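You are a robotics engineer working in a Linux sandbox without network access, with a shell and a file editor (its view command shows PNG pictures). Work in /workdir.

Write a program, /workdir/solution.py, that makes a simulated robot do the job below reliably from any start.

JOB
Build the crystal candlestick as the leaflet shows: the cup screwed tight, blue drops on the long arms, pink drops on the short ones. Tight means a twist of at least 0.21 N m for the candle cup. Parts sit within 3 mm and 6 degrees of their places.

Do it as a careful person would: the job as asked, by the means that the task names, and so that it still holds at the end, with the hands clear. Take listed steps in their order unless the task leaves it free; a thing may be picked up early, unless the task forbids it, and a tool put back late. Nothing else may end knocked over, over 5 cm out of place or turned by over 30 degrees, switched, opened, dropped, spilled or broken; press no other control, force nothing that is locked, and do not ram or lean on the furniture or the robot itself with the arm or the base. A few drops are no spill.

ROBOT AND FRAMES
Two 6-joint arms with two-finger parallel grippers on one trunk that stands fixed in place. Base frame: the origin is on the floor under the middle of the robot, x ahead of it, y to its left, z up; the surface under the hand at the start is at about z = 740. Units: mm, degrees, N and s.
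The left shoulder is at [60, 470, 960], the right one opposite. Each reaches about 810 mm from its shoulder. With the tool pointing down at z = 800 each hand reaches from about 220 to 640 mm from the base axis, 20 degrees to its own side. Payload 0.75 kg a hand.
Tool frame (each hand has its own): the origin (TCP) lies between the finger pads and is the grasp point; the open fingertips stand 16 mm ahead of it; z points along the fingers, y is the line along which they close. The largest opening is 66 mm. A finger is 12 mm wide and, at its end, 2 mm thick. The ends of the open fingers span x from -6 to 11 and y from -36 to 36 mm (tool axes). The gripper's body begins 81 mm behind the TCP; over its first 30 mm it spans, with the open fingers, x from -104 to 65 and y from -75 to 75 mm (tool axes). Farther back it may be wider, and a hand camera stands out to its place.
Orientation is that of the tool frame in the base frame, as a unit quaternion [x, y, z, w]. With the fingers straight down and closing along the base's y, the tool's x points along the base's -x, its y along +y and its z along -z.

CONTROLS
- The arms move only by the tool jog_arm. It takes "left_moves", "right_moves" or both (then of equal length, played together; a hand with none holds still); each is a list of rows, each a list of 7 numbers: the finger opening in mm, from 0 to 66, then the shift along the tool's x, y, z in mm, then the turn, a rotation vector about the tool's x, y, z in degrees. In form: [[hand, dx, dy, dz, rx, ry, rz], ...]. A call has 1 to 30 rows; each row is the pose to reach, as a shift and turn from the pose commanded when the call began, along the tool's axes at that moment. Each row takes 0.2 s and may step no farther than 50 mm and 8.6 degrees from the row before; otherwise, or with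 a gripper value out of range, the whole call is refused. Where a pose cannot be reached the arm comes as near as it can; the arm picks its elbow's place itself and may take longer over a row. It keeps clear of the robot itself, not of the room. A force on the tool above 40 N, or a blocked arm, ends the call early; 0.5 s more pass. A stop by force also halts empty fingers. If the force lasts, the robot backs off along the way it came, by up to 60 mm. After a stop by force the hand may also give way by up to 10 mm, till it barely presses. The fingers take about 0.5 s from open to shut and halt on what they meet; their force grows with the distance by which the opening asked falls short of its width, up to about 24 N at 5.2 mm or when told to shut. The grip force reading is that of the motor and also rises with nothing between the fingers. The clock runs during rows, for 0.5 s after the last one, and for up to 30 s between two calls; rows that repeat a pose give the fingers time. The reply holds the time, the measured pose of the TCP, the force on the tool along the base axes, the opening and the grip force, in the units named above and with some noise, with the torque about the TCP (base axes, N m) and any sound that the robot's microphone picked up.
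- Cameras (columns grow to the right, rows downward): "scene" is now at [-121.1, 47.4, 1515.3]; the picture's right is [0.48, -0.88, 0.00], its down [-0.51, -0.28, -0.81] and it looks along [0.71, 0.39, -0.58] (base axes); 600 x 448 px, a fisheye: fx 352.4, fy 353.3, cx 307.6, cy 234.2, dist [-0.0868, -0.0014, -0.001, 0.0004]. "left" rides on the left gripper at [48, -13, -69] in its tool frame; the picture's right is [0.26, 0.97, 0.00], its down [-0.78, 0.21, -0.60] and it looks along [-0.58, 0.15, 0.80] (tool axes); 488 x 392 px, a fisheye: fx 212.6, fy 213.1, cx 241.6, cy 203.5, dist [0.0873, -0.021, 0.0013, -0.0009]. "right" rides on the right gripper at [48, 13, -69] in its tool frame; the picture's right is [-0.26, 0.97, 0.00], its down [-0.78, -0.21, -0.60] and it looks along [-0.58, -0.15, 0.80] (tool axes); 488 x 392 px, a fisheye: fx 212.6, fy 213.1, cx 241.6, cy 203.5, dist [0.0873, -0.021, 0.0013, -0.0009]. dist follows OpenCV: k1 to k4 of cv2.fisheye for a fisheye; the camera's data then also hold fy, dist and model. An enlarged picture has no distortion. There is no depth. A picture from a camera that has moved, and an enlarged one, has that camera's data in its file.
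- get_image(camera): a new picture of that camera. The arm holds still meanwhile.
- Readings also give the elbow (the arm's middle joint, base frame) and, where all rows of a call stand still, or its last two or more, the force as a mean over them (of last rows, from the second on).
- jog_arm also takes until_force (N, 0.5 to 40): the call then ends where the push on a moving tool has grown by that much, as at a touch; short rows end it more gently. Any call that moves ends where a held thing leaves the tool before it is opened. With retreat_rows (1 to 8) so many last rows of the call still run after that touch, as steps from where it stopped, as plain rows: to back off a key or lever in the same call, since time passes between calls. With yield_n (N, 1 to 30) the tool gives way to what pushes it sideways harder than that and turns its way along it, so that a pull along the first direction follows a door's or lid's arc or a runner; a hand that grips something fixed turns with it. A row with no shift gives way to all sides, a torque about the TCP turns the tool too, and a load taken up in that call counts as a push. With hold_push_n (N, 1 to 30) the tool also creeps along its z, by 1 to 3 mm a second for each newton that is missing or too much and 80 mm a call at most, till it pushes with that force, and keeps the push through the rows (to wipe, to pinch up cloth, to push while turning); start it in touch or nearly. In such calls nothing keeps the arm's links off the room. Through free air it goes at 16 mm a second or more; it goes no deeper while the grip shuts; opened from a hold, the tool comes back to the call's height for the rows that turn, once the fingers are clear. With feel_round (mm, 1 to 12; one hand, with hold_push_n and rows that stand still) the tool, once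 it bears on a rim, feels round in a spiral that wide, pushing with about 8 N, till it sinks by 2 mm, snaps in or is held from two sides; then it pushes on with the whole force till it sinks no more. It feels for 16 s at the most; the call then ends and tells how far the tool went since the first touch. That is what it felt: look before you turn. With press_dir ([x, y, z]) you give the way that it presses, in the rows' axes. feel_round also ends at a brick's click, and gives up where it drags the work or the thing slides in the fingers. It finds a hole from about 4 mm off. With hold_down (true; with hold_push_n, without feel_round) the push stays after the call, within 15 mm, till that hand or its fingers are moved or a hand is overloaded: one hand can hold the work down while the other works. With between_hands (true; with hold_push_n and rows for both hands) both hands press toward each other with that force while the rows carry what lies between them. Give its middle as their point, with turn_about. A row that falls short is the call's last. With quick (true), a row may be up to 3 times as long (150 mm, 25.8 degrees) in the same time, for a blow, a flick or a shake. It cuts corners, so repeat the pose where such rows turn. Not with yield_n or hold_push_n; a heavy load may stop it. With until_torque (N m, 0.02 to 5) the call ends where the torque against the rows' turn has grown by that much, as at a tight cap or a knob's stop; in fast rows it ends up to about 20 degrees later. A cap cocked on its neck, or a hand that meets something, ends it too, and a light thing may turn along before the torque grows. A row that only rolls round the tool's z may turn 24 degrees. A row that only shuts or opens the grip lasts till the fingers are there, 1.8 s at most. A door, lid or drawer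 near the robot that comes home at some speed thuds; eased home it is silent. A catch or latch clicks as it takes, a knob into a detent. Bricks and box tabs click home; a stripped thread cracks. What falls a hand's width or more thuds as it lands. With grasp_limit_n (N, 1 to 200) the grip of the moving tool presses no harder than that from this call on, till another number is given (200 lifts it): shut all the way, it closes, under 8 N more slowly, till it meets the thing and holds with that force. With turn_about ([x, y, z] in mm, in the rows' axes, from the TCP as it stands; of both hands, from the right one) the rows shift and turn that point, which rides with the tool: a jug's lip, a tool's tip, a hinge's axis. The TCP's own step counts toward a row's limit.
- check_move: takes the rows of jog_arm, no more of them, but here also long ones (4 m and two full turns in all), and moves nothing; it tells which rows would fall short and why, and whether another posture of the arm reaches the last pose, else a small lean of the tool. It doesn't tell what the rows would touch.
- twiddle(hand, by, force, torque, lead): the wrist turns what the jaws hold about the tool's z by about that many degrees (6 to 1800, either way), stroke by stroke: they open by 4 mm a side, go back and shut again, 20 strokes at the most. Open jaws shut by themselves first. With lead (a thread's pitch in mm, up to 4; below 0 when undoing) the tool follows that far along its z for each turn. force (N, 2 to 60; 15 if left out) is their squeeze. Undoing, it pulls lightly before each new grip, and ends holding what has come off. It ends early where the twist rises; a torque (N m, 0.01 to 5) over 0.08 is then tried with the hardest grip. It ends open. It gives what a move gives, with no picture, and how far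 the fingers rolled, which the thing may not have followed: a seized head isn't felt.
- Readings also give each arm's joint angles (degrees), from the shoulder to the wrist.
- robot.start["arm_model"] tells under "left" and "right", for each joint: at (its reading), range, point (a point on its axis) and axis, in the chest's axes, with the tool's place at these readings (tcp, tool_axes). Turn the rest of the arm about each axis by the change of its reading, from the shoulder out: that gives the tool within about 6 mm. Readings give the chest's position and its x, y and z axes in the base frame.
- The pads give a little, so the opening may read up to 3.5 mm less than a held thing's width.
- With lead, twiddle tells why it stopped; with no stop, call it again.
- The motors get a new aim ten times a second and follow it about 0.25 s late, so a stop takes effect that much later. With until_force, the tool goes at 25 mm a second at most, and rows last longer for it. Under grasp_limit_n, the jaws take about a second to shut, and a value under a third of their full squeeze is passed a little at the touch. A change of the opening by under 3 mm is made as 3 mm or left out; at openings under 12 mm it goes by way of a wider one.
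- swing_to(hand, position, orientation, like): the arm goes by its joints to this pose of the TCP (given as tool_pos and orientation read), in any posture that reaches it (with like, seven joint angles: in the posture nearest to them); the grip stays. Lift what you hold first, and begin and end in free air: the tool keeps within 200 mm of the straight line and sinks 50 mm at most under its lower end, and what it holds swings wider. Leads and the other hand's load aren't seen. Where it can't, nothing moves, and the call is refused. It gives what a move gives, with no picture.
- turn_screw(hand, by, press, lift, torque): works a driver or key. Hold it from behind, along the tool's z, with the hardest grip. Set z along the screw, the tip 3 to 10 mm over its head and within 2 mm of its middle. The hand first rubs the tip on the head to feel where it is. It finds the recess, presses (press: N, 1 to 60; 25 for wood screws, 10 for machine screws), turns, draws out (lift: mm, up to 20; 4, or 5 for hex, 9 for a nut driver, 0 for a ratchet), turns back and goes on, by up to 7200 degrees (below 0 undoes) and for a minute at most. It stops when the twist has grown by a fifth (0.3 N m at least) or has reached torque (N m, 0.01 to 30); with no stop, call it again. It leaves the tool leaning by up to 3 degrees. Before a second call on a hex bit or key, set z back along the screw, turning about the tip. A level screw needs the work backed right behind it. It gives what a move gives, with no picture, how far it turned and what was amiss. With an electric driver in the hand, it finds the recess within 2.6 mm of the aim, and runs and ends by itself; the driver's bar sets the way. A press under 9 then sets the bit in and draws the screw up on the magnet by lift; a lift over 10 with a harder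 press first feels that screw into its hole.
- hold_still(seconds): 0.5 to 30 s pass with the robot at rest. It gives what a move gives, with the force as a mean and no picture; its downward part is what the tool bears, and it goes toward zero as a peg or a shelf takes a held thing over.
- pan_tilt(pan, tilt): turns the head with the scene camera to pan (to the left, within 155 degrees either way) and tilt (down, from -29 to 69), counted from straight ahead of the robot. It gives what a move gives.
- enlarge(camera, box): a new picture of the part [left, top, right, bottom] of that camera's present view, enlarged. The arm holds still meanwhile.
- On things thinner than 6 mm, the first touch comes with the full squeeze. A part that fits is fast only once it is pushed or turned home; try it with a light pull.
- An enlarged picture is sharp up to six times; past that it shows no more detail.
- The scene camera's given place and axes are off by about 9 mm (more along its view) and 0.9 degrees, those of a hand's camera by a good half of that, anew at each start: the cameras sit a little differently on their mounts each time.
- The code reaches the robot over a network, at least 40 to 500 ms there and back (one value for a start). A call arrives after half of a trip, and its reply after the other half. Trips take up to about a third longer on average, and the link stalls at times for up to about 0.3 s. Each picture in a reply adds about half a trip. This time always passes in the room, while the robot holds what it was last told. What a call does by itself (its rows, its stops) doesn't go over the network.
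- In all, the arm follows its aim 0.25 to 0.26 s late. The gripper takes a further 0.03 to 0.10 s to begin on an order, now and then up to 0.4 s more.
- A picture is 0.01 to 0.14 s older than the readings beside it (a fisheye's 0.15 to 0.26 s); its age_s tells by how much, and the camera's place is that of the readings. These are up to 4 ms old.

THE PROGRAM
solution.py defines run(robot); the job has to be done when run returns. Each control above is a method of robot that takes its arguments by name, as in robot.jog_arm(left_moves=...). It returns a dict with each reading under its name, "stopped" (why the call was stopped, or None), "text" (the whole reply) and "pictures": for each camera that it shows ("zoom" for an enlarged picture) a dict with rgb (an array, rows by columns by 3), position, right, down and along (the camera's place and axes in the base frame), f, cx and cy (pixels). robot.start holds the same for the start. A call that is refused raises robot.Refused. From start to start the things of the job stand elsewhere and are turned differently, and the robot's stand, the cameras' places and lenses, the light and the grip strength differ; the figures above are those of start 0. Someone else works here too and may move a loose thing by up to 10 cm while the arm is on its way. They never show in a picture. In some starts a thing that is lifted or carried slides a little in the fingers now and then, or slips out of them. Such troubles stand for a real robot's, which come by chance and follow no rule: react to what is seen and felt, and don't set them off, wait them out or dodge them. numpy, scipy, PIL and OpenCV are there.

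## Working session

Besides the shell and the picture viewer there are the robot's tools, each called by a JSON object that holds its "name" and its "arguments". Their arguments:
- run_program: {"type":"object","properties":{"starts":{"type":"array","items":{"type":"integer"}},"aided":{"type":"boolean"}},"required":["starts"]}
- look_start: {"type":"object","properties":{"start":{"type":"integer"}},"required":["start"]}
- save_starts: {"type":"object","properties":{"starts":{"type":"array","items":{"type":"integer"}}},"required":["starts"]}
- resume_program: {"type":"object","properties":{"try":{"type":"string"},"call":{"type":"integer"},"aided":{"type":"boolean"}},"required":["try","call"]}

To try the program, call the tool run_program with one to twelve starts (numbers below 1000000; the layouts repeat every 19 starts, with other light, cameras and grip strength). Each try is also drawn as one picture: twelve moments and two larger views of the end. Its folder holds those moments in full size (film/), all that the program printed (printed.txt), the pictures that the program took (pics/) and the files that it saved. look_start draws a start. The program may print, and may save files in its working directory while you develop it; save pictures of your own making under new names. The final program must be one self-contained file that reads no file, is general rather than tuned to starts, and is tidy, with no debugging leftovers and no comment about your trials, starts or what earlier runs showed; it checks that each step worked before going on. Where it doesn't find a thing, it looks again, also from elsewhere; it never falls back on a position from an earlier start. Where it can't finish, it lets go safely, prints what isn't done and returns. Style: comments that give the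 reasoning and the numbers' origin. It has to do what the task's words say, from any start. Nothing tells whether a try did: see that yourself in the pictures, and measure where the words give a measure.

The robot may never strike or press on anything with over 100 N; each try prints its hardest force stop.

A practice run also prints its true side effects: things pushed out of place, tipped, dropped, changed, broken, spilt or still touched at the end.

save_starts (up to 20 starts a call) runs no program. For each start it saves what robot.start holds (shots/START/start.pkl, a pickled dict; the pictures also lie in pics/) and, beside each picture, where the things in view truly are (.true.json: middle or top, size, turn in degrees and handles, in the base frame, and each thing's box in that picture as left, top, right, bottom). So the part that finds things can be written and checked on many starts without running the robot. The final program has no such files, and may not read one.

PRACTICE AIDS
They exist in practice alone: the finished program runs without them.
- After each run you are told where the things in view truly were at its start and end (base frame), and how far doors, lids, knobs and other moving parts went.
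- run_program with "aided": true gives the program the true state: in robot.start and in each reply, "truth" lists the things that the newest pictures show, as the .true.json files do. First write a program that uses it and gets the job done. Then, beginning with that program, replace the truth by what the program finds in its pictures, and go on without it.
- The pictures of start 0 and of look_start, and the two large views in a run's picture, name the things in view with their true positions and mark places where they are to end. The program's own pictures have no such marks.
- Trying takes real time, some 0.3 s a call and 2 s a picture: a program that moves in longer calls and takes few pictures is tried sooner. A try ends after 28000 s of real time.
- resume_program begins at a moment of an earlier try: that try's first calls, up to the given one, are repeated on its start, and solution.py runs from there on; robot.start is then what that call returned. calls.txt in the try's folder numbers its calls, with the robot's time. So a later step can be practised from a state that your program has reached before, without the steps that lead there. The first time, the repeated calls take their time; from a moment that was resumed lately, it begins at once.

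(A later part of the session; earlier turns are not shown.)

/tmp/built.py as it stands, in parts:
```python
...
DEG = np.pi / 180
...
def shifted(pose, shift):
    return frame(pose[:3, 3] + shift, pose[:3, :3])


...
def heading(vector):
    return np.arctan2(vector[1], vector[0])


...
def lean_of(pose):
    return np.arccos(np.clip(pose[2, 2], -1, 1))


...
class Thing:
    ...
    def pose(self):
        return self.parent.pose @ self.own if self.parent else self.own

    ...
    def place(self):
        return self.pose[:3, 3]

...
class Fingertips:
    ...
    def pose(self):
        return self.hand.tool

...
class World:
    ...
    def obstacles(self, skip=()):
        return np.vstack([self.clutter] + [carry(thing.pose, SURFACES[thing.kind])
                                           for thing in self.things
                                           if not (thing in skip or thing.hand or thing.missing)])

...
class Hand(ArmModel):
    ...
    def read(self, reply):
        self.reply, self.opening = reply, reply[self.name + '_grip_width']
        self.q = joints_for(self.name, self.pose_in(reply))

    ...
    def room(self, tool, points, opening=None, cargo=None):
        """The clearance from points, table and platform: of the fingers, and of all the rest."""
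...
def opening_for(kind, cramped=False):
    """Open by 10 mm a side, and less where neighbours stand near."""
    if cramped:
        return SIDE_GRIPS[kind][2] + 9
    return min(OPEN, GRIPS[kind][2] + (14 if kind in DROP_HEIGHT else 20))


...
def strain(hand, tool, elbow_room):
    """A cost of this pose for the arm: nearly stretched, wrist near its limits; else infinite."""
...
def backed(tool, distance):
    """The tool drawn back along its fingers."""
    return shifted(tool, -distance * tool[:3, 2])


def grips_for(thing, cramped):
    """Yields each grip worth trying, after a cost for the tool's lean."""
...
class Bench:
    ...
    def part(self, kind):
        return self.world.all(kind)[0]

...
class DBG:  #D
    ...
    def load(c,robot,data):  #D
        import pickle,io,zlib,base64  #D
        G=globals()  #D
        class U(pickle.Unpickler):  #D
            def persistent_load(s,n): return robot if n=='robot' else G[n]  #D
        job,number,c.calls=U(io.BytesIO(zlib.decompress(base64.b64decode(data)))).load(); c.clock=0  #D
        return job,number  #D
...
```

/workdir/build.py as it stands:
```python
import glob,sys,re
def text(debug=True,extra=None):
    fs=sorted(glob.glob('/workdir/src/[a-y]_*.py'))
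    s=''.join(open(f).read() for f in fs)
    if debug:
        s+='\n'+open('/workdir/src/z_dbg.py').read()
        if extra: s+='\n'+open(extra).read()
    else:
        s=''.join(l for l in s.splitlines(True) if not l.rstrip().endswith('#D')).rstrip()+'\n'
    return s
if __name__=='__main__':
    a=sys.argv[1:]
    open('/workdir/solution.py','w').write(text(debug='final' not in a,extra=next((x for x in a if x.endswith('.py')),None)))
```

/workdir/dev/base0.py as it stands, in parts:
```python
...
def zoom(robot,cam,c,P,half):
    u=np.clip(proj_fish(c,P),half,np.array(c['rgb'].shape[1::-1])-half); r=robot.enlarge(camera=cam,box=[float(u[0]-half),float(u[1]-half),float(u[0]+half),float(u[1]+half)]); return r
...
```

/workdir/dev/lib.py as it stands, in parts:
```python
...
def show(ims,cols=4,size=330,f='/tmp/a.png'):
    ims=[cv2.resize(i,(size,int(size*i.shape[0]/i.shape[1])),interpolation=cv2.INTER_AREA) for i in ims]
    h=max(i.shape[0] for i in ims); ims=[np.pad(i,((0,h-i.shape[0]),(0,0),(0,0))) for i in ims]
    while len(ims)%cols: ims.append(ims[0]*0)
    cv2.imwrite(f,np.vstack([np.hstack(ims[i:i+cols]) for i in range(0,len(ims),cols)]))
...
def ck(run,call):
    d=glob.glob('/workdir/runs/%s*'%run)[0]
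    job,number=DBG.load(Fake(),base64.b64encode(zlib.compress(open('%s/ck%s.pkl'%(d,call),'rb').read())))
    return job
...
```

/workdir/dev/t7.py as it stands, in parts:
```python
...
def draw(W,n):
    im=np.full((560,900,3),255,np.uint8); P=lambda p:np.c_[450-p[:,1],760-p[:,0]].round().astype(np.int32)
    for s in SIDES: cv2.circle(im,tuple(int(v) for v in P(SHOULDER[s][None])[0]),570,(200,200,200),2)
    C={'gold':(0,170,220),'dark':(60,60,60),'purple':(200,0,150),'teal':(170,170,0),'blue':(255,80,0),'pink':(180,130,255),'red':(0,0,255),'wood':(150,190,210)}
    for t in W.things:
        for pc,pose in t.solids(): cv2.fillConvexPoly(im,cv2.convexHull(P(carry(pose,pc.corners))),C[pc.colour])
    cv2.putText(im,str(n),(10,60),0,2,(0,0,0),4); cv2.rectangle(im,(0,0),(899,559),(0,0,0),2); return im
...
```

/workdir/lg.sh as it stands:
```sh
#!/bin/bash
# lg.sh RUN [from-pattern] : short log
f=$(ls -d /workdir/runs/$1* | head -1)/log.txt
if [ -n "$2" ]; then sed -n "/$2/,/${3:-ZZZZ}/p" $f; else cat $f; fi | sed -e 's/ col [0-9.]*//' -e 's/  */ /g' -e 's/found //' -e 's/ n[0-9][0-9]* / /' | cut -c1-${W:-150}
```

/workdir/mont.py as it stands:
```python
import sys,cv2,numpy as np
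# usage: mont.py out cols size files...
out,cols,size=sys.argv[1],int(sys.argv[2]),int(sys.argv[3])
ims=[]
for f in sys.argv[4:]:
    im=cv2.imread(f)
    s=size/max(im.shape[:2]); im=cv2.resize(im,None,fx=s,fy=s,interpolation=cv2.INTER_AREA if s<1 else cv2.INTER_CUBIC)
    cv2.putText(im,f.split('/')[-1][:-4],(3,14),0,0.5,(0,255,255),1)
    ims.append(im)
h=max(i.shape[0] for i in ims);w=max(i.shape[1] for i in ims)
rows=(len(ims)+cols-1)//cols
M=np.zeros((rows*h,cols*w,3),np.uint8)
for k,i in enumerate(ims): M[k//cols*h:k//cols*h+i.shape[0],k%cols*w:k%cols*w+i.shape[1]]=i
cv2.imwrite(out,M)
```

{"name": "run_program", "arguments": {"starts": [60,61,62,63,65,66,68,70], "aided": true}}

```text
start 60: the program ran to its end; ended at 981 s after 621 calls; force stops 0; side effects: none; picture: runs/038_start60/film.png
truly, at the start (base frame, mm): candlestick foot middle [469.0, 9.0, 817.0], turned -93.0 degrees; round stem bead middle [582.0, -11.0, 761.0], turned -121.0 degrees; long stem bead middle [499.0, -339.0, 768.0], turned 83.0 degrees; hook crown middle [464.0, 249.0, 748.0], turned 167.0 degrees; candle middle [346.0, -32.0, 775.0], turned 165.0 degrees; long prism drop middle [314.0, -106.0, 789.0], turned -10.0 degrees; long prism drop middle [359.0, -114.0, 789.0], turned -10.0 degrees; long prism drop middle [404.0, -123.0, 789.0], turned -10.0 degrees; long prism drop middle [450.0, -131.0, 789.0], turned -10.0 degrees; short prism drop middle [427.0, -209.0, 778.0], turned -8.0 degrees; short prism drop middle [473.0, -216.0, 778.0], turned -8.0 degrees; short prism drop middle [518.0, -222.0, 778.0], turned -8.0 degrees; short prism drop middle [564.0, -229.0, 778.0], turned -8.0 degrees; candle cup middle [599.0, -99.0, 755.0],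 turned -108.0 degrees; drop holder middle [382.0, -118.0, 753.0], turned -100.0 degrees; drop holder middle [496.0, -219.0, 753.0], turned -98.0 degrees
truly, at the end (base frame, mm): candlestick foot middle [313.0, 129.0, 817.0], turned -75.0 degrees; round stem bead middle [321.0, 420.0, 762.0], turned 149.0 degrees; long stem bead middle [499.0, -339.0, 768.0], turned 83.0 degrees; hook crown middle [464.0, 249.0, 748.0], turned 167.0 degrees; candle middle [346.0, -32.0, 775.0], turned 165.0 degrees; long prism drop middle [314.0, -106.0, 789.0], turned -10.0 degrees; long prism drop middle [359.0, -114.0, 789.0], turned -10.0 degrees; long prism drop middle [404.0, -123.0, 789.0], turned -10.0 degrees; long prism drop middle [450.0, -131.0, 789.0], turned -10.0 degrees; short prism drop middle [427.0, -209.0, 778.0], turned -8.0 degrees; short prism drop middle [473.0, -216.0, 778.0], turned -8.0 degrees; short prism drop middle [518.0, -222.0, 778.0], turned -8.0 degrees; candle cup middle [599.0, -99.0, 755.0], turned -108.0 degrees; sample sign middle [700.0, 268.0, 757.0], turned -84.0 degrees; drop holder middle [496.0, -219.0, 753.0], turned -98.0 degrees
Could not put on the round bead: the round bead has slipped out.
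Could not put on the round bead: the round bead does not go into its place.
Could not put on the round bead: the round bead does not go into its place.
Could not put on the round bead: the round bead does not go into its place.
Could not put on the round bead: the round bead does not go into its place.
Could not put on the round bead: the round bead does not go into its place.
Could not put on the round bead: the round bead does not go into its place.
Not done: put on the round bead, put on the long bead, put on the crown, put on the cup, take the hands away

start 61: the program ran to its end; ended at 658 s after 282 calls; force stops 0; side effects: none; picture: runs/038_start61/film.png
truly, at the start (base frame, mm): candlestick foot middle [350.0, 0.0, 817.0], turned 79.0 degrees; round stem bead middle [298.0, 157.0, 761.0], turned -14.0 degrees; long stem bead middle [390.0, 118.0, 768.0], turned 117.0 degrees; hook crown middle [526.0, 115.0, 748.0], turned -96.0 degrees; candle middle [560.0, -15.0, 775.0], turned 91.0 degrees; long prism drop middle [460.0, -112.0, 789.0], turned 1.0 degrees; long prism drop middle [506.0, -111.0, 789.0], turned 1.0 degrees; long prism drop middle [552.0, -110.0, 789.0], turned 1.0 degrees; long prism drop middle [598.0, -110.0, 789.0], turned 1.0 degrees; short prism drop middle [427.0, -213.0, 778.0], turned -13.0 degrees; short prism drop middle [472.0, -223.0, 778.0], turned -13.0 degrees; short prism drop middle [516.0, -234.0, 778.0], turned -13.0 degrees; short prism drop middle [561.0, -245.0, 778.0], turned -13.0 degrees; candle cup middle [482.0, -14.0, 755.0], turned 64.0 degrees; drop holder middle [494.0, -229.0, 753.0], turned -103.0 degrees; drop holder middle [529.0, -111.0, 753.0], turned -89.0 degrees
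truly, at the end (base frame, mm): candlestick foot middle [307.0, 39.0, 817.0], turned 75.0 degrees; round stem bead middle [307.0, 40.0, 793.0], turned 97.0 degrees; long stem bead middle [307.0, 39.0, 842.0], turned 105.0 degrees; hook crown middle [307.0, 39.0, 878.0], turned -105.0 degrees; candle middle [560.0, -15.0, 775.0], turned 91.0 degrees; long prism drop middle [460.0, -112.0, 789.0], turned 1.0 degrees; long prism drop middle [506.0, -111.0, 789.0], turned 1.0 degrees; long prism drop middle [552.0, -110.0, 789.0], turned 1.0 degrees; long prism drop middle [598.0, -110.0, 789.0], turned 1.0 degrees; short prism drop middle [427.0, -213.0, 778.0], turned -13.0 degrees; short prism drop middle [472.0, -223.0, 778.0], turned -13.0 degrees; short prism drop middle [516.0, -234.0, 778.0], turned -13.0 degrees; short prism drop middle [561.0, -245.0, 778.0], turned -13.0 degrees; candle cup middle [543.0, -54.0, 755.0], turned 69.0 degrees; drop holder middle [494.0, -229.0, 753.0], turned -103.0 degrees
Could not put on the round bead: the round bead has slipped out.
Could not put on the long bead: the long bead has slipped out.
Could not put on the crown: the crown has slipped out.
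Could not put on the cup: the cup is not where it was.
Could not put on the cup: there is no place to set the cup aside.
Could not put on the cup: there is no place to set the cup aside.
Could not put on the cup: there is no place to set the cup aside.
Could not put on the cup: there is no place to set the cup aside.
Could not put on the cup: there is no place to set the cup aside.
Could not put on the cup: there is no place to set the cup aside.
Not done: put on the cup

start 62: the program ran to its end; ended at 950 s after 601 calls; force stops 0; side effects: none; picture: runs/038_start62/film.png
truly, at the start (base frame, mm): candlestick foot middle [550.0, 22.0, 817.0], turned 178.0 degrees; round stem bead middle [314.0, 106.0, 761.0], turned 152.0 degrees; long stem bead middle [572.0, -76.0, 768.0], turned -78.0 degrees; hook crown middle [465.0, 279.0, 748.0], turned 156.0 degrees; candle middle [355.0, -187.0, 775.0], turned 172.0 degrees; long prism drop middle [305.0, -111.0, 789.0], turned 28.0 degrees; long prism drop middle [346.0, -90.0, 789.0], turned 28.0 degrees; long prism drop middle [387.0, -68.0, 789.0], turned 28.0 degrees; long prism drop middle [427.0, -47.0, 789.0], turned 28.0 degrees; short prism drop middle [431.0, -284.0, 778.0], turned 22.0 degrees; short prism drop middle [473.0, -266.0, 778.0], turned 22.0 degrees; short prism drop middle [516.0, -249.0, 778.0], turned 22.0 degrees; short prism drop middle [558.0, -232.0, 778.0], turned 22.0 degrees; candle cup middle [428.0, 34.0, 755.0], turned 89.0 degrees; drop holder middle [366.0, -79.0, 753.0], turned -62.0 degrees; drop holder middle [494.0, -258.0, 753.0], turned -68.0 degrees
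truly, at the end (base frame, mm): candlestick foot middle [313.0, 110.0, 817.0], turned -150.0 degrees; round stem bead middle [315.0, 423.0, 762.0], turned 162.0 degrees; long stem bead middle [572.0, -76.0, 768.0], turned -78.0 degrees; hook crown middle [465.0, 279.0, 748.0], turned 156.0 degrees; candle middle [355.0, -187.0, 775.0], turned 172.0 degrees; long prism drop middle [305.0, -111.0, 789.0], turned 28.0 degrees; long prism drop middle [346.0, -90.0, 789.0], turned 28.0 degrees; long prism drop middle [387.0, -68.0, 789.0], turned 28.0 degrees; long prism drop middle [427.0, -47.0, 789.0], turned 28.0 degrees; short prism drop middle [431.0, -284.0, 778.0], turned 22.0 degrees; short prism drop middle [473.0, -266.0, 778.0], turned 22.0 degrees; short prism drop middle [516.0, -249.0, 778.0], turned 22.0 degrees; candle cup middle [449.0, -150.0, 755.0], turned 163.0 degrees; sample sign middle [700.0, 268.0, 757.0], turned -84.0 degrees; drop holder middle [494.0, -258.0, 753.0], turned -68.0 degrees
Could not put on the round bead: the round bead has slipped out.
Could not put on the round bead: the fingers shut to 42 mm on the round bead.
Could not put on the round bead: the round bead does not go into its place.
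Could not put on the round bead: the round bead does not go into its place.
Could not put on the round bead: the round bead does not go into its place.
Could not put on the round bead: the round bead does not go into its place.
Could not put on the round bead: the round bead does not go into its place.
Not done: put on the round bead, put on the long bead, put on the crown, put on the cup, take the hands away

start 63: the program ran to its end; ended at 446 s after 200 calls; force stops 0; side effects: none; picture: runs/038_start63/film.png
truly, at the start (base frame, mm): candlestick foot middle [444.0, 65.0, 817.0], turned 82.0 degrees; round stem bead middle [317.0, 161.0, 761.0], turned 4.0 degrees; long stem bead middle [294.0, -294.0, 768.0], turned -91.0 degrees; hook crown middle [505.0, 289.0, 748.0], turned -67.0 degrees; candle middle [455.0, -36.0, 775.0], turned -22.0 degrees; long prism drop middle [330.0, -128.0, 789.0], turned 9.0 degrees; long prism drop middle [375.0, -121.0, 789.0], turned 9.0 degrees; long prism drop middle [421.0, -115.0, 789.0], turned 9.0 degrees; long prism drop middle [466.0, -108.0, 789.0], turned 9.0 degrees; short prism drop middle [367.0, -206.0, 778.0], turned -11.0 degrees; short prism drop middle [412.0, -215.0, 778.0], turned -11.0 degrees; short prism drop middle [457.0, -224.0, 778.0], turned -11.0 degrees; short prism drop middle [502.0, -233.0, 778.0], turned -11.0 degrees; candle cup middle [290.0, -21.0, 755.0], turned -50.0 degrees; drop holder middle [435.0, -219.0, 753.0], turned -101.0 degrees; drop holder middle [398.0, -118.0, 753.0], turned -81.0 degrees
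truly, at the end (base frame, mm): candlestick foot middle [427.0, 125.0, 817.0], turned 90.0 degrees; round stem bead middle [427.0, 125.0, 793.0], turned -47.0 degrees; long stem bead middle [323.0, -169.0, 756.0], turned -68.0 degrees; hook crown middle [505.0, 289.0, 748.0], turned -67.0 degrees; candle middle [455.0, -36.0, 775.0], turned -22.0 degrees; long prism drop middle [330.0, -127.0, 789.0], turned 8.0 degrees; long prism drop middle [375.0, -121.0, 789.0], turned 8.0 degrees; long prism drop middle [421.0, -114.0, 789.0], turned 8.0 degrees; long prism drop middle [466.0, -108.0, 789.0], turned 8.0 degrees; short prism drop middle [371.0, -205.0, 778.0], turned 10.0 degrees; short prism drop middle [412.0, -216.0, 778.0], turned -11.0 degrees; short prism drop middle [457.0, -224.0, 778.0], turned -11.0 degrees; short prism drop middle [503.0, -233.0, 778.0], turned -11.0 degrees; candle cup middle [290.0, -21.0, 755.0], turned -50.0 degrees; drop holder middle [435.0, -220.0, 753.0], turned -101.0 degrees
Could not put on the round bead: the round bead has slipped out.
Could not put on the long bead: the long bead is not where it was.
Could not put on the long bead: the long bead has slipped out.
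Could not put on the long bead: there is no place to set the long bead aside.
Could not put on the long bead: there is no place to set the long bead aside.
Could not put on the long bead: there is no place to set the long bead aside.
Could not put on the long bead: there is no place to set the long bead aside.
Could not put on the long bead: there is no place to set the long bead aside.
Not done: put on the long bead, put on the crown, put on the cup

start 65: the program ran to its end; ended at 516 s after 343 calls; force stops 0; side effects: none; picture: runs/038_start65/film.png
truly, at the start (base frame, mm): candlestick foot middle [399.0, 54.0, 817.0], turned 1.0 degrees; round stem bead middle [397.0, 224.0, 761.0], turned -103.0 degrees; long stem bead middle [527.0, 25.0, 768.0], turned -26.0 degrees; hook crown middle [562.0, 246.0, 748.0], turned 82.0 degrees; candle middle [611.0, 93.0, 775.0], turned 73.0 degrees; long prism drop middle [503.0, -92.0, 789.0], turned -2.0 degrees; long prism drop middle [549.0, -93.0, 789.0], turned -2.0 degrees; long prism drop middle [595.0, -95.0, 789.0], turned -2.0 degrees; long prism drop middle [641.0, -97.0, 789.0], turned -2.0 degrees; short prism drop middle [309.0, -233.0, 778.0], turned -17.0 degrees; short prism drop middle [353.0, -246.0, 778.0], turned -17.0 degrees; short prism drop middle [397.0, -260.0, 778.0], turned -17.0 degrees; short prism drop middle [441.0, -273.0, 778.0], turned -17.0 degrees; candle cup middle [324.0, -145.0, 755.0], turned 102.0 degrees; drop holder middle [375.0, -253.0, 753.0], turned -107.0 degrees; drop holder middle [572.0, -94.0, 753.0], turned -92.0 degrees
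truly, at the end (base frame, mm): candlestick foot middle [329.0, 64.0, 817.0], turned -15.0 degrees; round stem bead middle [329.0, 64.0, 793.0], turned -128.0 degrees; long stem bead middle [329.0, 63.0, 842.0], turned -125.0 degrees; hook crown middle [329.0, 64.0, 878.0], turned 75.0 degrees; candle middle [611.0, 93.0, 775.0], turned 73.0 degrees; long prism drop middle [503.0, -92.0, 789.0], turned -2.0 degrees; long prism drop middle [549.0, -93.0, 789.0], turned -2.0 degrees; long prism drop middle [595.0, -95.0, 789.0], turned -2.0 degrees; long prism drop middle [641.0, -97.0, 789.0], turned -2.0 degrees; short prism drop middle [309.0, -233.0, 778.0], turned -17.0 degrees; short prism drop middle [353.0, -246.0, 778.0], turned -17.0 degrees; short prism drop middle [397.0, -260.0, 778.0], turned -17.0 degrees; short prism drop middle [441.0, -273.0, 778.0], turned -17.0 degrees; candle cup middle [329.0, 64.0, 905.0], turned 173.0 degrees; drop holder middle [375.0, -253.0, 753.0], turned -107.0 degrees
Could not put on the round bead: the round bead has slipped out.
Could not put on the long bead: the long bead has slipped out.
Could not put on the crown: the crown has slipped out.
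Could not put on the cup: the cup has slipped out.
Could not put on the cup: the cup has slipped out.
The candlestick is built; the cup took 0.00 N m.

start 66: the program ran to its end; ended at 1201 s after 557 calls; force stops 0; side effects: lustre cup is still touched; picture: runs/038_start66/film.png
truly, at the start (base frame, mm): candlestick foot middle [525.0, -2.0, 817.0], turned 157.0 degrees; round stem bead middle [346.0, 54.0, 761.0], turned -131.0 degrees; long stem bead middle [632.0, -129.0, 768.0], turned 3.0 degrees; hook crown middle [533.0, 240.0, 748.0], turned 23.0 degrees; candle middle [368.0, -76.0, 775.0], turned 72.0 degrees; long prism drop middle [467.0, -192.0, 789.0], turned -7.0 degrees; long prism drop middle [513.0, -197.0, 789.0], turned -7.0 degrees; long prism drop middle [559.0, -202.0, 789.0], turned -7.0 degrees; long prism drop middle [604.0, -207.0, 789.0], turned -7.0 degrees; short prism drop middle [333.0, -298.0, 778.0], turned 10.0 degrees; short prism drop middle [378.0, -290.0, 778.0], turned 10.0 degrees; short prism drop middle [424.0, -282.0, 778.0], turned 10.0 degrees; short prism drop middle [469.0, -275.0, 778.0], turned 10.0 degrees; candle cup middle [313.0, -49.0, 755.0], turned 166.0 degrees; drop holder middle [401.0, -286.0, 753.0], turned -80.0 degrees; drop holder middle [536.0, -199.0, 753.0], turned -97.0 degrees
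truly, at the end (base frame, mm): candlestick foot middle [316.0, 122.0, 817.0], turned 165.0 degrees; round stem bead middle [315.0, 122.0, 793.0], turned 147.0 degrees; long stem bead middle [316.0, 122.0, 842.0], turned -93.0 degrees; hook crown middle [316.0, 122.0, 878.0], turned -18.0 degrees; candle middle [368.0, -76.0, 775.0], turned 72.0 degrees; long prism drop middle [467.0, -192.0, 789.0], turned -7.0 degrees; long prism drop middle [513.0, -197.0, 789.0], turned -7.0 degrees; long prism drop middle [559.0, -202.0, 789.0], turned -7.0 degrees; long prism drop middle [604.0, -207.0, 789.0], turned -7.0 degrees; short prism drop middle [333.0, -298.0, 778.0], turned 10.0 degrees; short prism drop middle [378.0, -290.0, 778.0], turned 10.0 degrees; short prism drop middle [424.0, -282.0, 778.0], turned 10.0 degrees; short prism drop middle [469.0, -275.0, 778.0], turned 10.0 degrees; candle cup middle [103.0, 9.0, 155.0], turned 117.0 degrees; drop holder middle [536.0, -199.0, 753.0], turned -97.0 degrees; drop holder middle [401.0, -286.0, 753.0], turned -80.0 degrees
Could not put on the round bead: the round bead has slipped out.
Could not put on the long bead: the long bead has slipped out.
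Could not put on the long bead: there is no place to set the long bead aside.
Could not clear the hands: there is no place to set the long bead aside.
Could not clear the hands: there is no place to set the long bead aside.
Could not clear the hands: there is no place to set the long bead aside.
Could not put on the crown: the crown has slipped out.
Could not put on the cup: the cup has slipped out.
Could not put on the cup: the cup has slipped out.
Could not put on the cup: there is no place to set the cup aside.
Could not put on the cup: there is no place to set the cup aside.
Could not put on the cup: the cup is nowhere to be seen.
Could not put on the cup: there is no place to set the cup aside.
Could not put on the cup: the cup is nowhere to be seen.
Not done: put on the cup, take the hands away

start 68: the program ran to its end; ended at 872 s after 619 calls; force stops 0; side effects: none; picture: runs/038_start68/film.png
truly, at the start (base frame, mm): candlestick foot middle [403.0, 22.0, 817.0], turned 13.0 degrees; round stem bead middle [467.0, 177.0, 761.0], turned -71.0 degrees; long stem bead middle [277.0, -224.0, 768.0], turned -116.0 degrees; hook crown middle [379.0, 375.0, 748.0], turned -102.0 degrees; candle middle [403.0, 118.0, 775.0], turned -114.0 degrees; long prism drop middle [380.0, -136.0, 789.0], turned 10.0 degrees; long prism drop middle [426.0, -127.0, 789.0], turned 10.0 degrees; long prism drop middle [471.0, -119.0, 789.0], turned 10.0 degrees; long prism drop middle [516.0, -111.0, 789.0], turned 10.0 degrees; short prism drop middle [377.0, -235.0, 778.0], turned 12.0 degrees; short prism drop middle [422.0, -226.0, 778.0], turned 12.0 degrees; short prism drop middle [467.0, -217.0, 778.0], turned 12.0 degrees; short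 prism drop middle [512.0, -208.0, 778.0], turned 12.0 degrees; candle cup middle [564.0, 83.0, 755.0], turned 28.0 degrees; drop holder middle [448.0, -123.0, 753.0], turned -80.0 degrees; drop holder middle [445.0, -221.0, 753.0], turned -78.0 degrees
truly, at the end (base frame, mm): candlestick foot middle [326.0, 68.0, 817.0], turned 0.0 degrees; round stem bead middle [515.0, 421.0, 762.0], turned 114.0 degrees; long stem bead middle [277.0, -224.0, 768.0], turned -116.0 degrees; hook crown middle [379.0, 375.0, 748.0], turned -102.0 degrees; candle middle [382.0, 230.0, 775.0], turned -136.0 degrees; long prism drop middle [380.0, -136.0, 789.0], turned 10.0 degrees; long prism drop middle [426.0, -127.0, 789.0], turned 10.0 degrees; long prism drop middle [471.0, -119.0, 789.0], turned 10.0 degrees; long prism drop middle [516.0, -111.0, 789.0], turned 10.0 degrees; short prism drop middle [377.0, -235.0, 778.0], turned 12.0 degrees; short prism drop middle [422.0, -226.0, 778.0], turned 12.0 degrees; short prism drop middle [467.0, -217.0, 778.0], turned 12.0 degrees; short prism drop middle [512.0, -208.0, 778.0], turned 12.0 degrees; candle cup middle [564.0, 83.0, 755.0], turned 28.0 degrees; sample sign middle [650.0, 318.0, 757.0], turned -84.0 degrees; sample lustre middle [755.0, 330.0, 855.0], turned -82.0 degrees
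Could not put on the round bead: the round bead has slipped out.
Could not put on the round bead: the round bead does not go into its place.
Could not put on the round bead: the round bead does not go into its place.
Could not put on the round bead: the round bead does not go into its place.
Could not put on the round bead: the round bead does not go into its place.
Could not put on the round bead: the round bead does not go into its place.
Could not put on the round bead: the round bead does not go into its place.
Not done: put on the round bead, put on the long bead, put on the crown, put on the cup, take the hands away

start 70: the program ran to its end; ended at 645 s after 383 calls; force stops 0; side effects: lustre cup was dropped, not set down; lustre ball was dropped, not set down; picture: runs/038_start70/film.png
truly, at the start (base frame, mm): candlestick foot middle [581.0, 199.0, 817.0], turned -84.0 degrees; round stem bead middle [334.0, 233.0, 761.0], turned 8.0 degrees; long stem bead middle [431.0, 123.0, 768.0], turned 53.0 degrees; hook crown middle [582.0, 385.0, 748.0], turned -90.0 degrees; candle middle [428.0, 258.0, 775.0], turned 46.0 degrees; long prism drop middle [361.0, -38.0, 789.0], turned 16.0 degrees; long prism drop middle [405.0, -26.0, 789.0], turned 16.0 degrees; long prism drop middle [450.0, -13.0, 789.0], turned 16.0 degrees; long prism drop middle [494.0, -1.0, 789.0], turned 16.0 degrees; short prism drop middle [349.0, -144.0, 778.0], turned -17.0 degrees; short prism drop middle [393.0, -157.0, 778.0], turned -17.0 degrees; short prism drop middle [437.0, -171.0, 778.0], turned -17.0 degrees; short prism drop middle [481.0, -184.0, 778.0], turned -17.0 degrees; candle cup middle [287.0, 38.0, 755.0], turned -36.0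 degrees; drop holder middle [415.0, -164.0, 753.0], turned -107.0 degrees; drop holder middle [427.0, -20.0, 753.0], turned -74.0 degrees
truly, at the end (base frame, mm): candlestick foot middle [316.0, 118.0, 817.0], turned -120.0 degrees; round stem bead middle [316.0, 119.0, 793.0], turned -76.0 degrees; long stem bead middle [315.0, 119.0, 842.0], turned 49.0 degrees; hook crown middle [316.0, 118.0, 878.0], turned -120.0 degrees; candle middle [428.0, 258.0, 775.0], turned 46.0 degrees; long prism drop middle [362.0, -41.0, 789.0], turned 14.0 degrees; long prism drop middle [407.0, -29.0, 789.0], turned 14.0 degrees; long prism drop middle [451.0, -16.0, 789.0], turned 14.0 degrees; long prism drop middle [496.0, -5.0, 789.0], turned 12.0 degrees; short prism drop middle [349.0, -143.0, 778.0], turned -17.0 degrees; short prism drop middle [393.0, -157.0, 778.0], turned -17.0 degrees; short prism drop middle [437.0, -170.0, 778.0], turned -17.0 degrees; short prism drop middle [481.0, -184.0, 778.0], turned -17.0 degrees; candle cup middle [474.0, 27.0, 755.0], turned -59.0 degrees
Could not put on the round bead: the round bead has slipped out.
Could not put on the round bead: the round bead has slipped out.
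Could not put on the long bead: the long bead has slipped out.
Could not put on the crown: the crown has slipped out.
Could not put on the cup: the cup has slipped out.
Could not put on the cup: the cup has slipped out.
Could not put on the cup: there is no place to set the cup aside.
Could not put on the cup: the cup has to be taken in another way.
Could not put on the cup: the cup has to be taken in another way.
Could not put on the cup: there is no place to set the cup aside.
Could not put on the cup: the cup has to be taken in another way.
Not done: put on the cup
```

```bash
cd /workdir && for r in 60 61 62 63 65 66 68 70; do echo "--- $r"; grep "SABOTAGE\|FELL\|SETBACK\|^survey.*" runs/038_start$r/log.txt | awk '/SABOTAGE/{f=1} f' | sed -e 's/== call//' -e 's/  */ /g' -e 's/SETBACK put on the [a-z]* \(bead \)\?//' | grep -v "slipped out" | uniq -f3 | cut -c1-120 | head -24; done
```

```text
--- 60
 81 t 157 SABOTAGE round bead 18 29 [365. 146. 913.] stem 52.9
 FELL [([514.0, -43.0, 763.0], 156.0, 142, 266)]
survey round bead 1.0 [517. -39. 740.]
survey pink holder 0.99 [ 498. -217. 740.]
 174 t 293 the round bead does not go into its place
survey pink holder 1.0 [ 497. -216. 740.]
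 261 t 427 the round bead does not go into its place
survey pink holder 1.0 [ 497. -215. 740.]
 607 t 949 the round bead does not go into its place
survey pink holder 1.0 [ 496. -215. 740.]
--- 61
 82 t 140 SABOTAGE round bead 13 19 [309. 118. 902.] stem 84.4
 FELL [([313.0, 123.0, 761.0], -2.0, 0, 90)]
survey round bead 0.97 [309. 118. 740.]
 136 t 233 SABOTAGE long bead 19 24 [318. 7. 958.] stem 30.5
 FELL [([251.0, -74.0, 756.0], 4.0, 90, 120)]
survey long bead 0.56 [237. -65. 740.]
survey long bead 0.9 [ 250. -107. 754.]
survey long bead 0.89 [ 249. -108. 754.]
 196 t 352 SABOTAGE crown 11 16 [476. 70. 875.] stem 175.4
 FELL [([478.0, 79.0, 748.0], -99.0, 0, 179)]
survey crown 0.58 [474. 73. 740.]
 244 t 428 the cup is not where it was
survey cup 0.96 [540. -61. 740.]
 253 t 448 there is no place to set the cup aside
survey pink holder 0.99 [ 490. -236. 740.]
 263 t 521 there is no place to set the cup aside
--- 62
 117 t 226 SABOTAGE round bead 15 27 [314. 236. 853.] stem 118.6
 FELL [([298.0, 262.0, 762.0], -148.0, 90, 146)]
survey round bead 1.0 [297. 269. 740.]
 138 t 260 the fingers shut to 42 mm on the round bead
 224 t 383 the round bead does not go into its place
--- 63
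 80 t 164 SABOTAGE round bead 2 21 [322. 159. 795.] stem 114.5
 FELL [([318.0, 163.0, 761.0], 4.0, 0, 120)]
survey round bead 0.97 [321. 156. 740.]
 128 t 252 the long bead is not where it was
survey long bead 0.0 None
survey long bead 0.9 [ 174. -333. 757.]
 148 t 297 SABOTAGE long bead 21 28 [ 343. -225. 882.] stem 354.2
 FELL [([323.0, -169.0, 756.0], -68.0, 90, 307)]
survey long bead 0.61 [ 306. -175. 740.]
survey pink holder 0.0 None
survey long bead 0.87 [ 350. -164. 756.]
survey long bead 0.89 [ 297. -186. 755.]
 169 t 332 there is no place to set the long bead aside
survey pink holder 0.91 [ 435. -228. 740.]
 177 t 358 there is no place to set the long bead aside
survey pink holder 0.0 None
 185 t 388 there is no place to set the long bead aside
survey pink holder 0.91 [ 435. -228. 740.]
 191 t 411 there is no place to set the long bead aside
survey pink holder 0.93 [ 435. -228. 740.]
--- 65
 85 t 127 SABOTAGE round bead 6 30 [395. 230. 841.] stem 176.5
 FELL [([399.0, 225.0, 761.0], -103.0, 0, 174)]
survey round bead 1.0 [395. 231. 740.]
 142 t 205 SABOTAGE long bead 2 23 [506. 19. 790.] stem 186.9
 FELL [([541.0, -21.0, 756.0], 39.0, 90, 234)]
survey long bead 0.0 None
survey long bead 0.88 [524. 8. 750.]
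 220 t 346 SABOTAGE crown 7 18 [555. 256. 834.] stem 296.0
 FELL [([561.0, 247.0, 748.0], 82.0, 0, 295)]
survey crown 0.58 [555. 255. 740.]
 273 t 424 SABOTAGE cup 10 21 [ 325. -130. 880.] stem 200.8
 FELL [([329.0, -136.0, 755.0], 103.0, 0, 207)]
survey cup 0.96 [ 326. -131. 740.]
 296 t 455 SABOTAGE cup 2 20 [ 327. -128. 800.] stem 199.3
 FELL [([330.0, -135.0, 755.0], 104.0, 0, 206)]
survey cup 0.96 [ 328. -129. 740.]
--- 66
 95 t 170 SABOTAGE round bead 4 23 [351. 237. 778.] stem 118.4
 FELL [([259.0, 343.0, 761.0], -5.0, 0, 225)]
survey round bead 0.98 [259. 345. 740.]
 149 t 261 SABOTAGE long bead 14 21 [515. -7. 810.] stem 239.9
 FELL [([570.0, -62.0, 756.0], -100.0, 90, 316)]
survey long bead 0.81 [557. -62. 740.]
survey long bead 0.85 [544. -59. 756.]
survey long bead 0.89 [541. -56. 753.]
 178 t 312 there is no place to set the long bead aside
 185 t 328 SETBACK clear the hands there is no place to set the long bead aside
survey long bead 0.0 None
survey long bead 0.9 [ 383. -490. 755.]
survey long bead 0.84 [ 327. -492. 755.]
 256 t 460 SABOTAGE crown 2 17 [531. 242. 794.] stem 247.2
 FELL [([532.0, 241.0, 748.0], 22.0, 0, 247)]
survey crown 0.72 [531. 241. 740.]
 309 t 536 SABOTAGE cup 17 29 [333. 65. 965.] stem 61.7
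 FELL [([389.0, 3.0, 754.0], 11.0, 70, 142)]
survey cup 0.0 None
survey cup 0.78 [383. 20. 747.]
survey cup 0.78 [382. 19. 749.]
 340 t 596 SABOTAGE cup 21 26 [353. -2. 994.] stem 132.3
 FELL [([103.0, 9.0, 155.0], 117.0, 0, 239)]
survey cup 0.0 None
--- 68
 98 t 162 SABOTAGE round bead 6 19 [429. 158. 793.] stem 142.0
 FELL [([283.0, 173.0, 763.0], 62.0, 67, 110)]
survey round bead 0.97 [276. 174. 740.]
 183 t 272 the round bead does not go into its place
--- 70
 112 t 200 SABOTAGE round bead 12 26 [331. 285. 917.] stem 169.1
 FELL [([333.0, 285.0, 761.0], 5.0, 0, 170)]
survey round bead 0.94 [330. 282. 740.]
survey round bead 1.0 [334. 285. 740.]
 181 t 302 SABOTAGE long bead 8 17 [379. 326. 846.] stem 219.3
 FELL [([383.0, 326.0, 768.0], 79.0, 0, 220)]
survey long bead 0.97 [380. 326. 740.]
 234 t 370 SABOTAGE crown 10 20 [563. 337. 856.] stem 332.1
 FELL [([565.0, 336.0, 748.0], -93.0, 0, 333)]
survey crown 0.43 [562. 336. 740.]
 286 t 449 SABOTAGE cup 11 20 [ 326. -180. 855.] stem 297.4
 FELL [([329.0, -178.0, 755.0], -106.0, 0, 295)]
survey cup 0.89 [ 328. -179. 740.]
survey cup 0.91 [ 327. -179. 740.]
 313 t 488 SABOTAGE cup 22 30 [347. 66. 909.] stem 61.2
 FELL [([474.0, 27.0, 755.0], -59.0, 90, 184)]
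survey cup 0.69 [469. 26. 740.]
survey cup 0.68 [470. 30. 740.]
survey cup 0.64 [459. 19. 754.]
 332 t 518 there is no place to set the cup aside
 340 t 549 the cup has to be taken in another way
survey cup 0.76 [468. 31. 740.]
survey cup 0.62 [461. 21. 754.]
survey cup 0.67 [459. 19. 754.]
```

```bash
cd /workdir && cat > /tmp/q.py <<'E'
exec(open('/workdir/dev/lib.py').read())
exec(open('/workdir/dev/t7.py').read().split('def draw')[1].split('if __name__')[0].join(['def draw','']))
IM=[]
for run,call,kind in (('038_start61',253,'cup'),('038_start63',169,'long bead'),('038_start70',332,'cup'),('038_start66',178,'long bead')):
    cks=sorted(int(f.split('/ck')[-1][:-4]) for f in glob.glob('/workdir/runs/%s/ck*.pkl'%run))
    call=max(c for c in cks if c<=call)
    J=ck(run,call); W=J.world; t=J.part(kind); IM.append(draw(W,run[-2:]))
    P=W.obstacles([t]); print(run,call,kind,t.place.round(),'lean %.0f yaw %.0f'%(lean_of(t.pose)/DEG,heading(t.pose[:,2])/DEG))
    R=[]
    for lean,grip in grips_for(t,True):
        T=t.pose@grip
        for h in J.hands:
            if np.isfinite(max(strain(h,x,0) for x in (T,backed(T,50),shifted(T,30*Z)))): R.append((*h.room(T,P,opening_for(kind,True)),h.name,np.arccos(-T[2,2])/DEG,heading(T[:,2])/DEG))
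    R.sort(key=lambda r:-min(r[0],r[1]-2)); print(len(R),[('%.0f %.0f %s tilt %.0f to %.0f'%r) for r in R[:4]]); R.sort(key=lambda r:-r[0]); print('   ',[('%.0f %.0f %s tilt %.0f to %.0f'%r) for r in R[:3]])
show(IM,2,600)
E
python3 /tmp/q.py; W=150 ./lg.sh 038_start63 "call 128 " "SABOTAGE" | grep -v "REJ" | head -30
```

```text
038_start61 253 cup [540. -60. 740.] lean 0 yaw -173
250 ['4 3 right tilt 15 to 78', '0 4 right tilt 15 to 83', '1 1 right tilt 15 to 73', '-2 4 right tilt 20 to 93']
    ['5 -36 right tilt 55 to -17', '5 -38 right tilt 50 to -17', '4 -14 right tilt 15 to 78']
038_start63 169 long bead [ 297. -186.  755.] lean 88 yaw 21
134 ['-1 12 right tilt 20 to 105', '-1 29 right tilt 16 to 60', '-1 8 right tilt 16 to 60', '-1 23 right tilt 21 to 92']
    ['-1 12 right tilt 20 to 105', '-1 29 right tilt 16 to 60', '-1 8 right tilt 16 to 60']
038_start70 332 cup [459.  18. 754.] lean 88 yaw 33
94 ['-0 10 left tilt 24 to -92', '-0 17 left tilt 27 to -102', '-0 19 left tilt 30 to -109', '-0 20 left tilt 34 to -115']
    ['-0 10 left tilt 24 to -92', '-0 17 left tilt 27 to -102', '-0 19 left tilt 30 to -109']
038_start66 168 long bead [541. -57. 755.] lean 88 yaw -10
32 ['8 17 right tilt 37 to -10', '5 27 right tilt 37 to -10', '5 18 right tilt 42 to -10', '4 11 right tilt 38 to 3']
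    ['8 3 right tilt 42 to -10', '8 17 right tilt 37 to -10', '5 27 right tilt 37 to -10']
== call 128 t 252 SETBACK put on the long bead the long bead is not where it was
 fit#81 scene foot 0.98 mah 0.4 [-0.5 1.3 4.7 -0. -0.1 0. ] err [ 1.6 -6.3 -0.5] yaw 0 tilt 0/0
 fit#82 scene crown 0.97 mah 0.1 [ 0. 0.1 0.2 0. 0. -0. ] err [ 3.1 -8. -0. ] yaw -1 tilt 0/0
 fit#83 scene cup 0.80 mah 1.7 [ 2.5 18.2 58.3 0. 1. 1.1] err [ 0.2 -6.7 0.5] yaw -41 tilt 0/0
 fit#84 scene candle 1.00 mah 0.6 [ 0.3 1.1 9.1 -0.1 1.5 1.4] err [ 3.4 -7.6 0.6] yaw 25 tilt 0/0
 fit#85 scene blue holder 0.98 mah 0.0 [-0.1 -0.2 -0.6 0. -0. -0. ] err [-35.8 93.8 -0. ] yaw 19 tilt 0/0
 fit#86 scene pink holder 1.00 mah 0.1 [-0.7 -0.3 -2.9 0. 0. -0. ] err [-0.3 -8.2 -0. ] yaw -1 tilt 0/0
 fit scene long bead too few 14
survey long bead 0.0 None
== call 135 t 267 search long bead
 fit#88 right long bead 0.56 mah 16.8 [ -5.2 -33.5 38.6 -0.3 -1.9 1. ] err [ 9.9 3.1 12. ] yaw -23 tilt 0/90
 tried long bead fit_standing [ 210. -320. 740.] 0.56
 fit#89 right long bead 1.00 mah 4.7 [ -7.4 -13.7 -2.5 4.2 13.3 -8.8] err [ 2. -3.7 -0.1] yaw -24 tilt 92/90
 fit#90 right long bead 0.94 mah 2.6 [ -7.7 -13.9 -0.9 1. -7. 3.1] err [ 3. -4. -0.1] yaw 5 tilt 92/90
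 fit#91 right long bead 0.85 mah 10.7 [ -7.9 -15.8 -0.7 -7.8 -22.3 15.6] err [ 1.7 -3.9 -0.1] yaw -37 tilt 86/90
 fit#95 right long bead 0.65 mah 22.2 [ -8.1 -11.9 -12.5 5.5 38.8 -19.8] err [-3.5 -4.7 -0. ] yaw 4 tilt 89/90
 fit#96 right long bead 1.00 mah 10.6 [ -8. -12.8 -3.2 7.8 25.2 -11.9] err [ 2. -4.5 -0.1] yaw 35 tilt 86/90
 fit#97 right long bead 1.00 mah 2.5 [ -9. -14.3 -1.8 0.5 5. -1.9] err [ 1.8 -5.1 -0.1] yaw -28 tilt 91/90
 fit#98 right long bead 1.00 mah 6.2 [ -9.6 -15. -1.7 -1.4 -15. 12.1] err [ 1.4 -5.6 -0.1] yaw -19 tilt 90/90
 fit#103 right long bead 1.00 mah 17.8 [ -7.2 -13.2 -2.8 7.2 32.8 -21.4] err [ 2.1 -3.6 -0.1] yaw -19 tilt 93/90
 tried long bead fit_lying [ 210. -320. 740.] 0.9
survey long bead 0.9 [ 174. -333. 757.]
 fit#104 right long bead 1.00 mah 0.7 [-2.1 -7.2 7.8 0.5 -0.1 0.2] err [ 1.8 -4.1 -0.1] yaw -26 tilt 93/90
== call 138 t 272 MARK put on the long bead None
== call 138 t 272 take long bead right tilt 55.0
 fit#105 right long bead 0.99 mah 1.1 [-1.2 -0.8 3.4 -0.5 -0.1 -3. ] err [ 1.9 -4.9 -0.1] yaw -23 tilt 93/90
 fit#106 right long bead 0.99 mah 2.0 [-0.1 -0.6 3. 0.1 0. 0.5] err [ 1.9 -4.9 -0.2] yaw -24 tilt 93/90
 fit#107 right long bead 0.95 mah 8.9 [ 0.4 0.7 6.1 -0. 0.1 -0.2] err [ 1.6 -5.3 -0.2] yaw -24 tilt 93/90
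 settled 1 [-0.1 -0.3 0.4 -0.1 0.1 0.1]
 width 30.9
```

```bash
cd /workdir && for r in 60 62 68; do awk '/SABOTAGE/{f=1} f' runs/038_start$r/log.txt | grep "fit#" | grep -v scene | head -4 | cut -c1-150; done; python3 - <<'E'
import pickle,glob,subprocess
fs=[]
for r in (60,62,68):
    F=pickle.load(open('/workdir/runs/038_start%d/fits.pkl'%r,'rb'))
    P=sorted(glob.glob('/workdir/runs/038_start%d/pics/*zoom.png'%r))
    s=[f for f in F if f['kind']=='round bead' and not f['held'] and f['cam']!='scene' and any(u['name']=='round stem bead' and u['tilt']>10 for u in f['truth'])][:4]
    fs+=[P[f['pic']-1] for f in s]
subprocess.run(['python3','/workdir/mont.py','/tmp/a.png','4','300']+fs)
E
```

```text
   fit#67 right round bead n163 found 0.94 col 1.00 mah 1.9  [ 2.7 -2.4  6.  -0.4 -3.2  2.3]  err [ 2.7  4.1 -2. ] yaw 18 tilt 0/142
   fit#68 right pink holder n59 found 0.95 col 0.66 mah 0.1  [ 0.2 -0.2 -1.5  0.   0.3 -0.3]  err [0.5 2.4 0. ] yaw 1 tilt 0/0
   fit#69 left round bead n228 found 0.89 col 0.99 mah 2.0  [-2.1  0.8  4.   0.  -0.4  0. ]  err [ 3.2  0.3 -2. ] yaw 18 tilt 0/142
   fit#70 left round bead n278 found 0.76 col 0.95 mah 8.4  [-0.8  1.5 -0.1  0.1 -0.7  0.2]  err [ 2.7  0.4 -2. ] yaw 17 tilt 0/142
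   fit#77 left round bead n167 found 0.98 col 1.00 mah 1.1  [ 0.3 -3.1  7.3 -0.1  1.4 -0.8]  err [-0.2  4.9 -1. ] yaw -35 tilt 0/90
   fit#78 left round bead n229 found 0.79 col 0.93 mah 1.0  [-1.2 -1.   5.  -0.1  0.   0.1]  err [-1.7  4.6 -1. ] yaw -35 tilt 0/90
   fit#79 left round bead n284 found 0.76 col 0.84 mah 2.2  [-0.5  0.5 -0.1  0.   0.4 -0.2]  err [-2.   4.5 -1. ] yaw -35 tilt 0/90
   fit#80 left round bead n282 found 0.77 col 0.79 mah 5.0  [-0.1  0.8 -0.5  0.1  0.  -0. ]  err [-1.6  4.6 -1. ] yaw -35 tilt 0/90
   fit#75 left round bead n162 found 0.98 col 1.00 mah 1.4  [-0.4 -3.8  8.3 -0.  -0.7  0.4]  err [-7.5  2.6 -2. ] yaw 20 tilt 0/67
   fit#76 left round bead n230 found 0.79 col 0.90 mah 1.7  [-0.8 -0.9  6.9  0.  -0.5  0.3]  err [-9.  2. -2.] yaw 20 tilt 0/67
   fit#77 left round bead n282 found 0.67 col 0.78 mah 2.2  [ 0.3 -0.   3.2  0.1 -0.6  0.4]  err [-9.1  1.7 -2. ] yaw 19 tilt 0/67
   fit#78 left round bead n283 found 0.74 col 0.68 mah 0.6  [ 0.1  0.1  1.7  0.1 -0.4  0.3]  err [-9.1  1.7 -2. ] yaw 18 tilt 0/67
```

```bash
cd /workdir && cp -r src dev/src_035 && python3 build.py final && wc -l src/*.py && ls runs | tail -20
```

```text
   156 src/a_head.py
   139 src/b_shapes.py
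   216 src/c_see.py
   344 src/d_world.py
   152 src/e_survey.py
   345 src/f_hand.py
   257 src/g_plan.py
   321 src/h_bench.py
   464 src/i_job.py
    88 src/z_dbg.py
  2482 total
035_start62
035_start63
035_start64
035_start65
035_start66
035_start67
035_start68
035_start69
035_start70
035_start71
036_start40
037_start40
038_start60
038_start61
038_start62
038_start63
038_start65
038_start66
038_start68
038_start70
```

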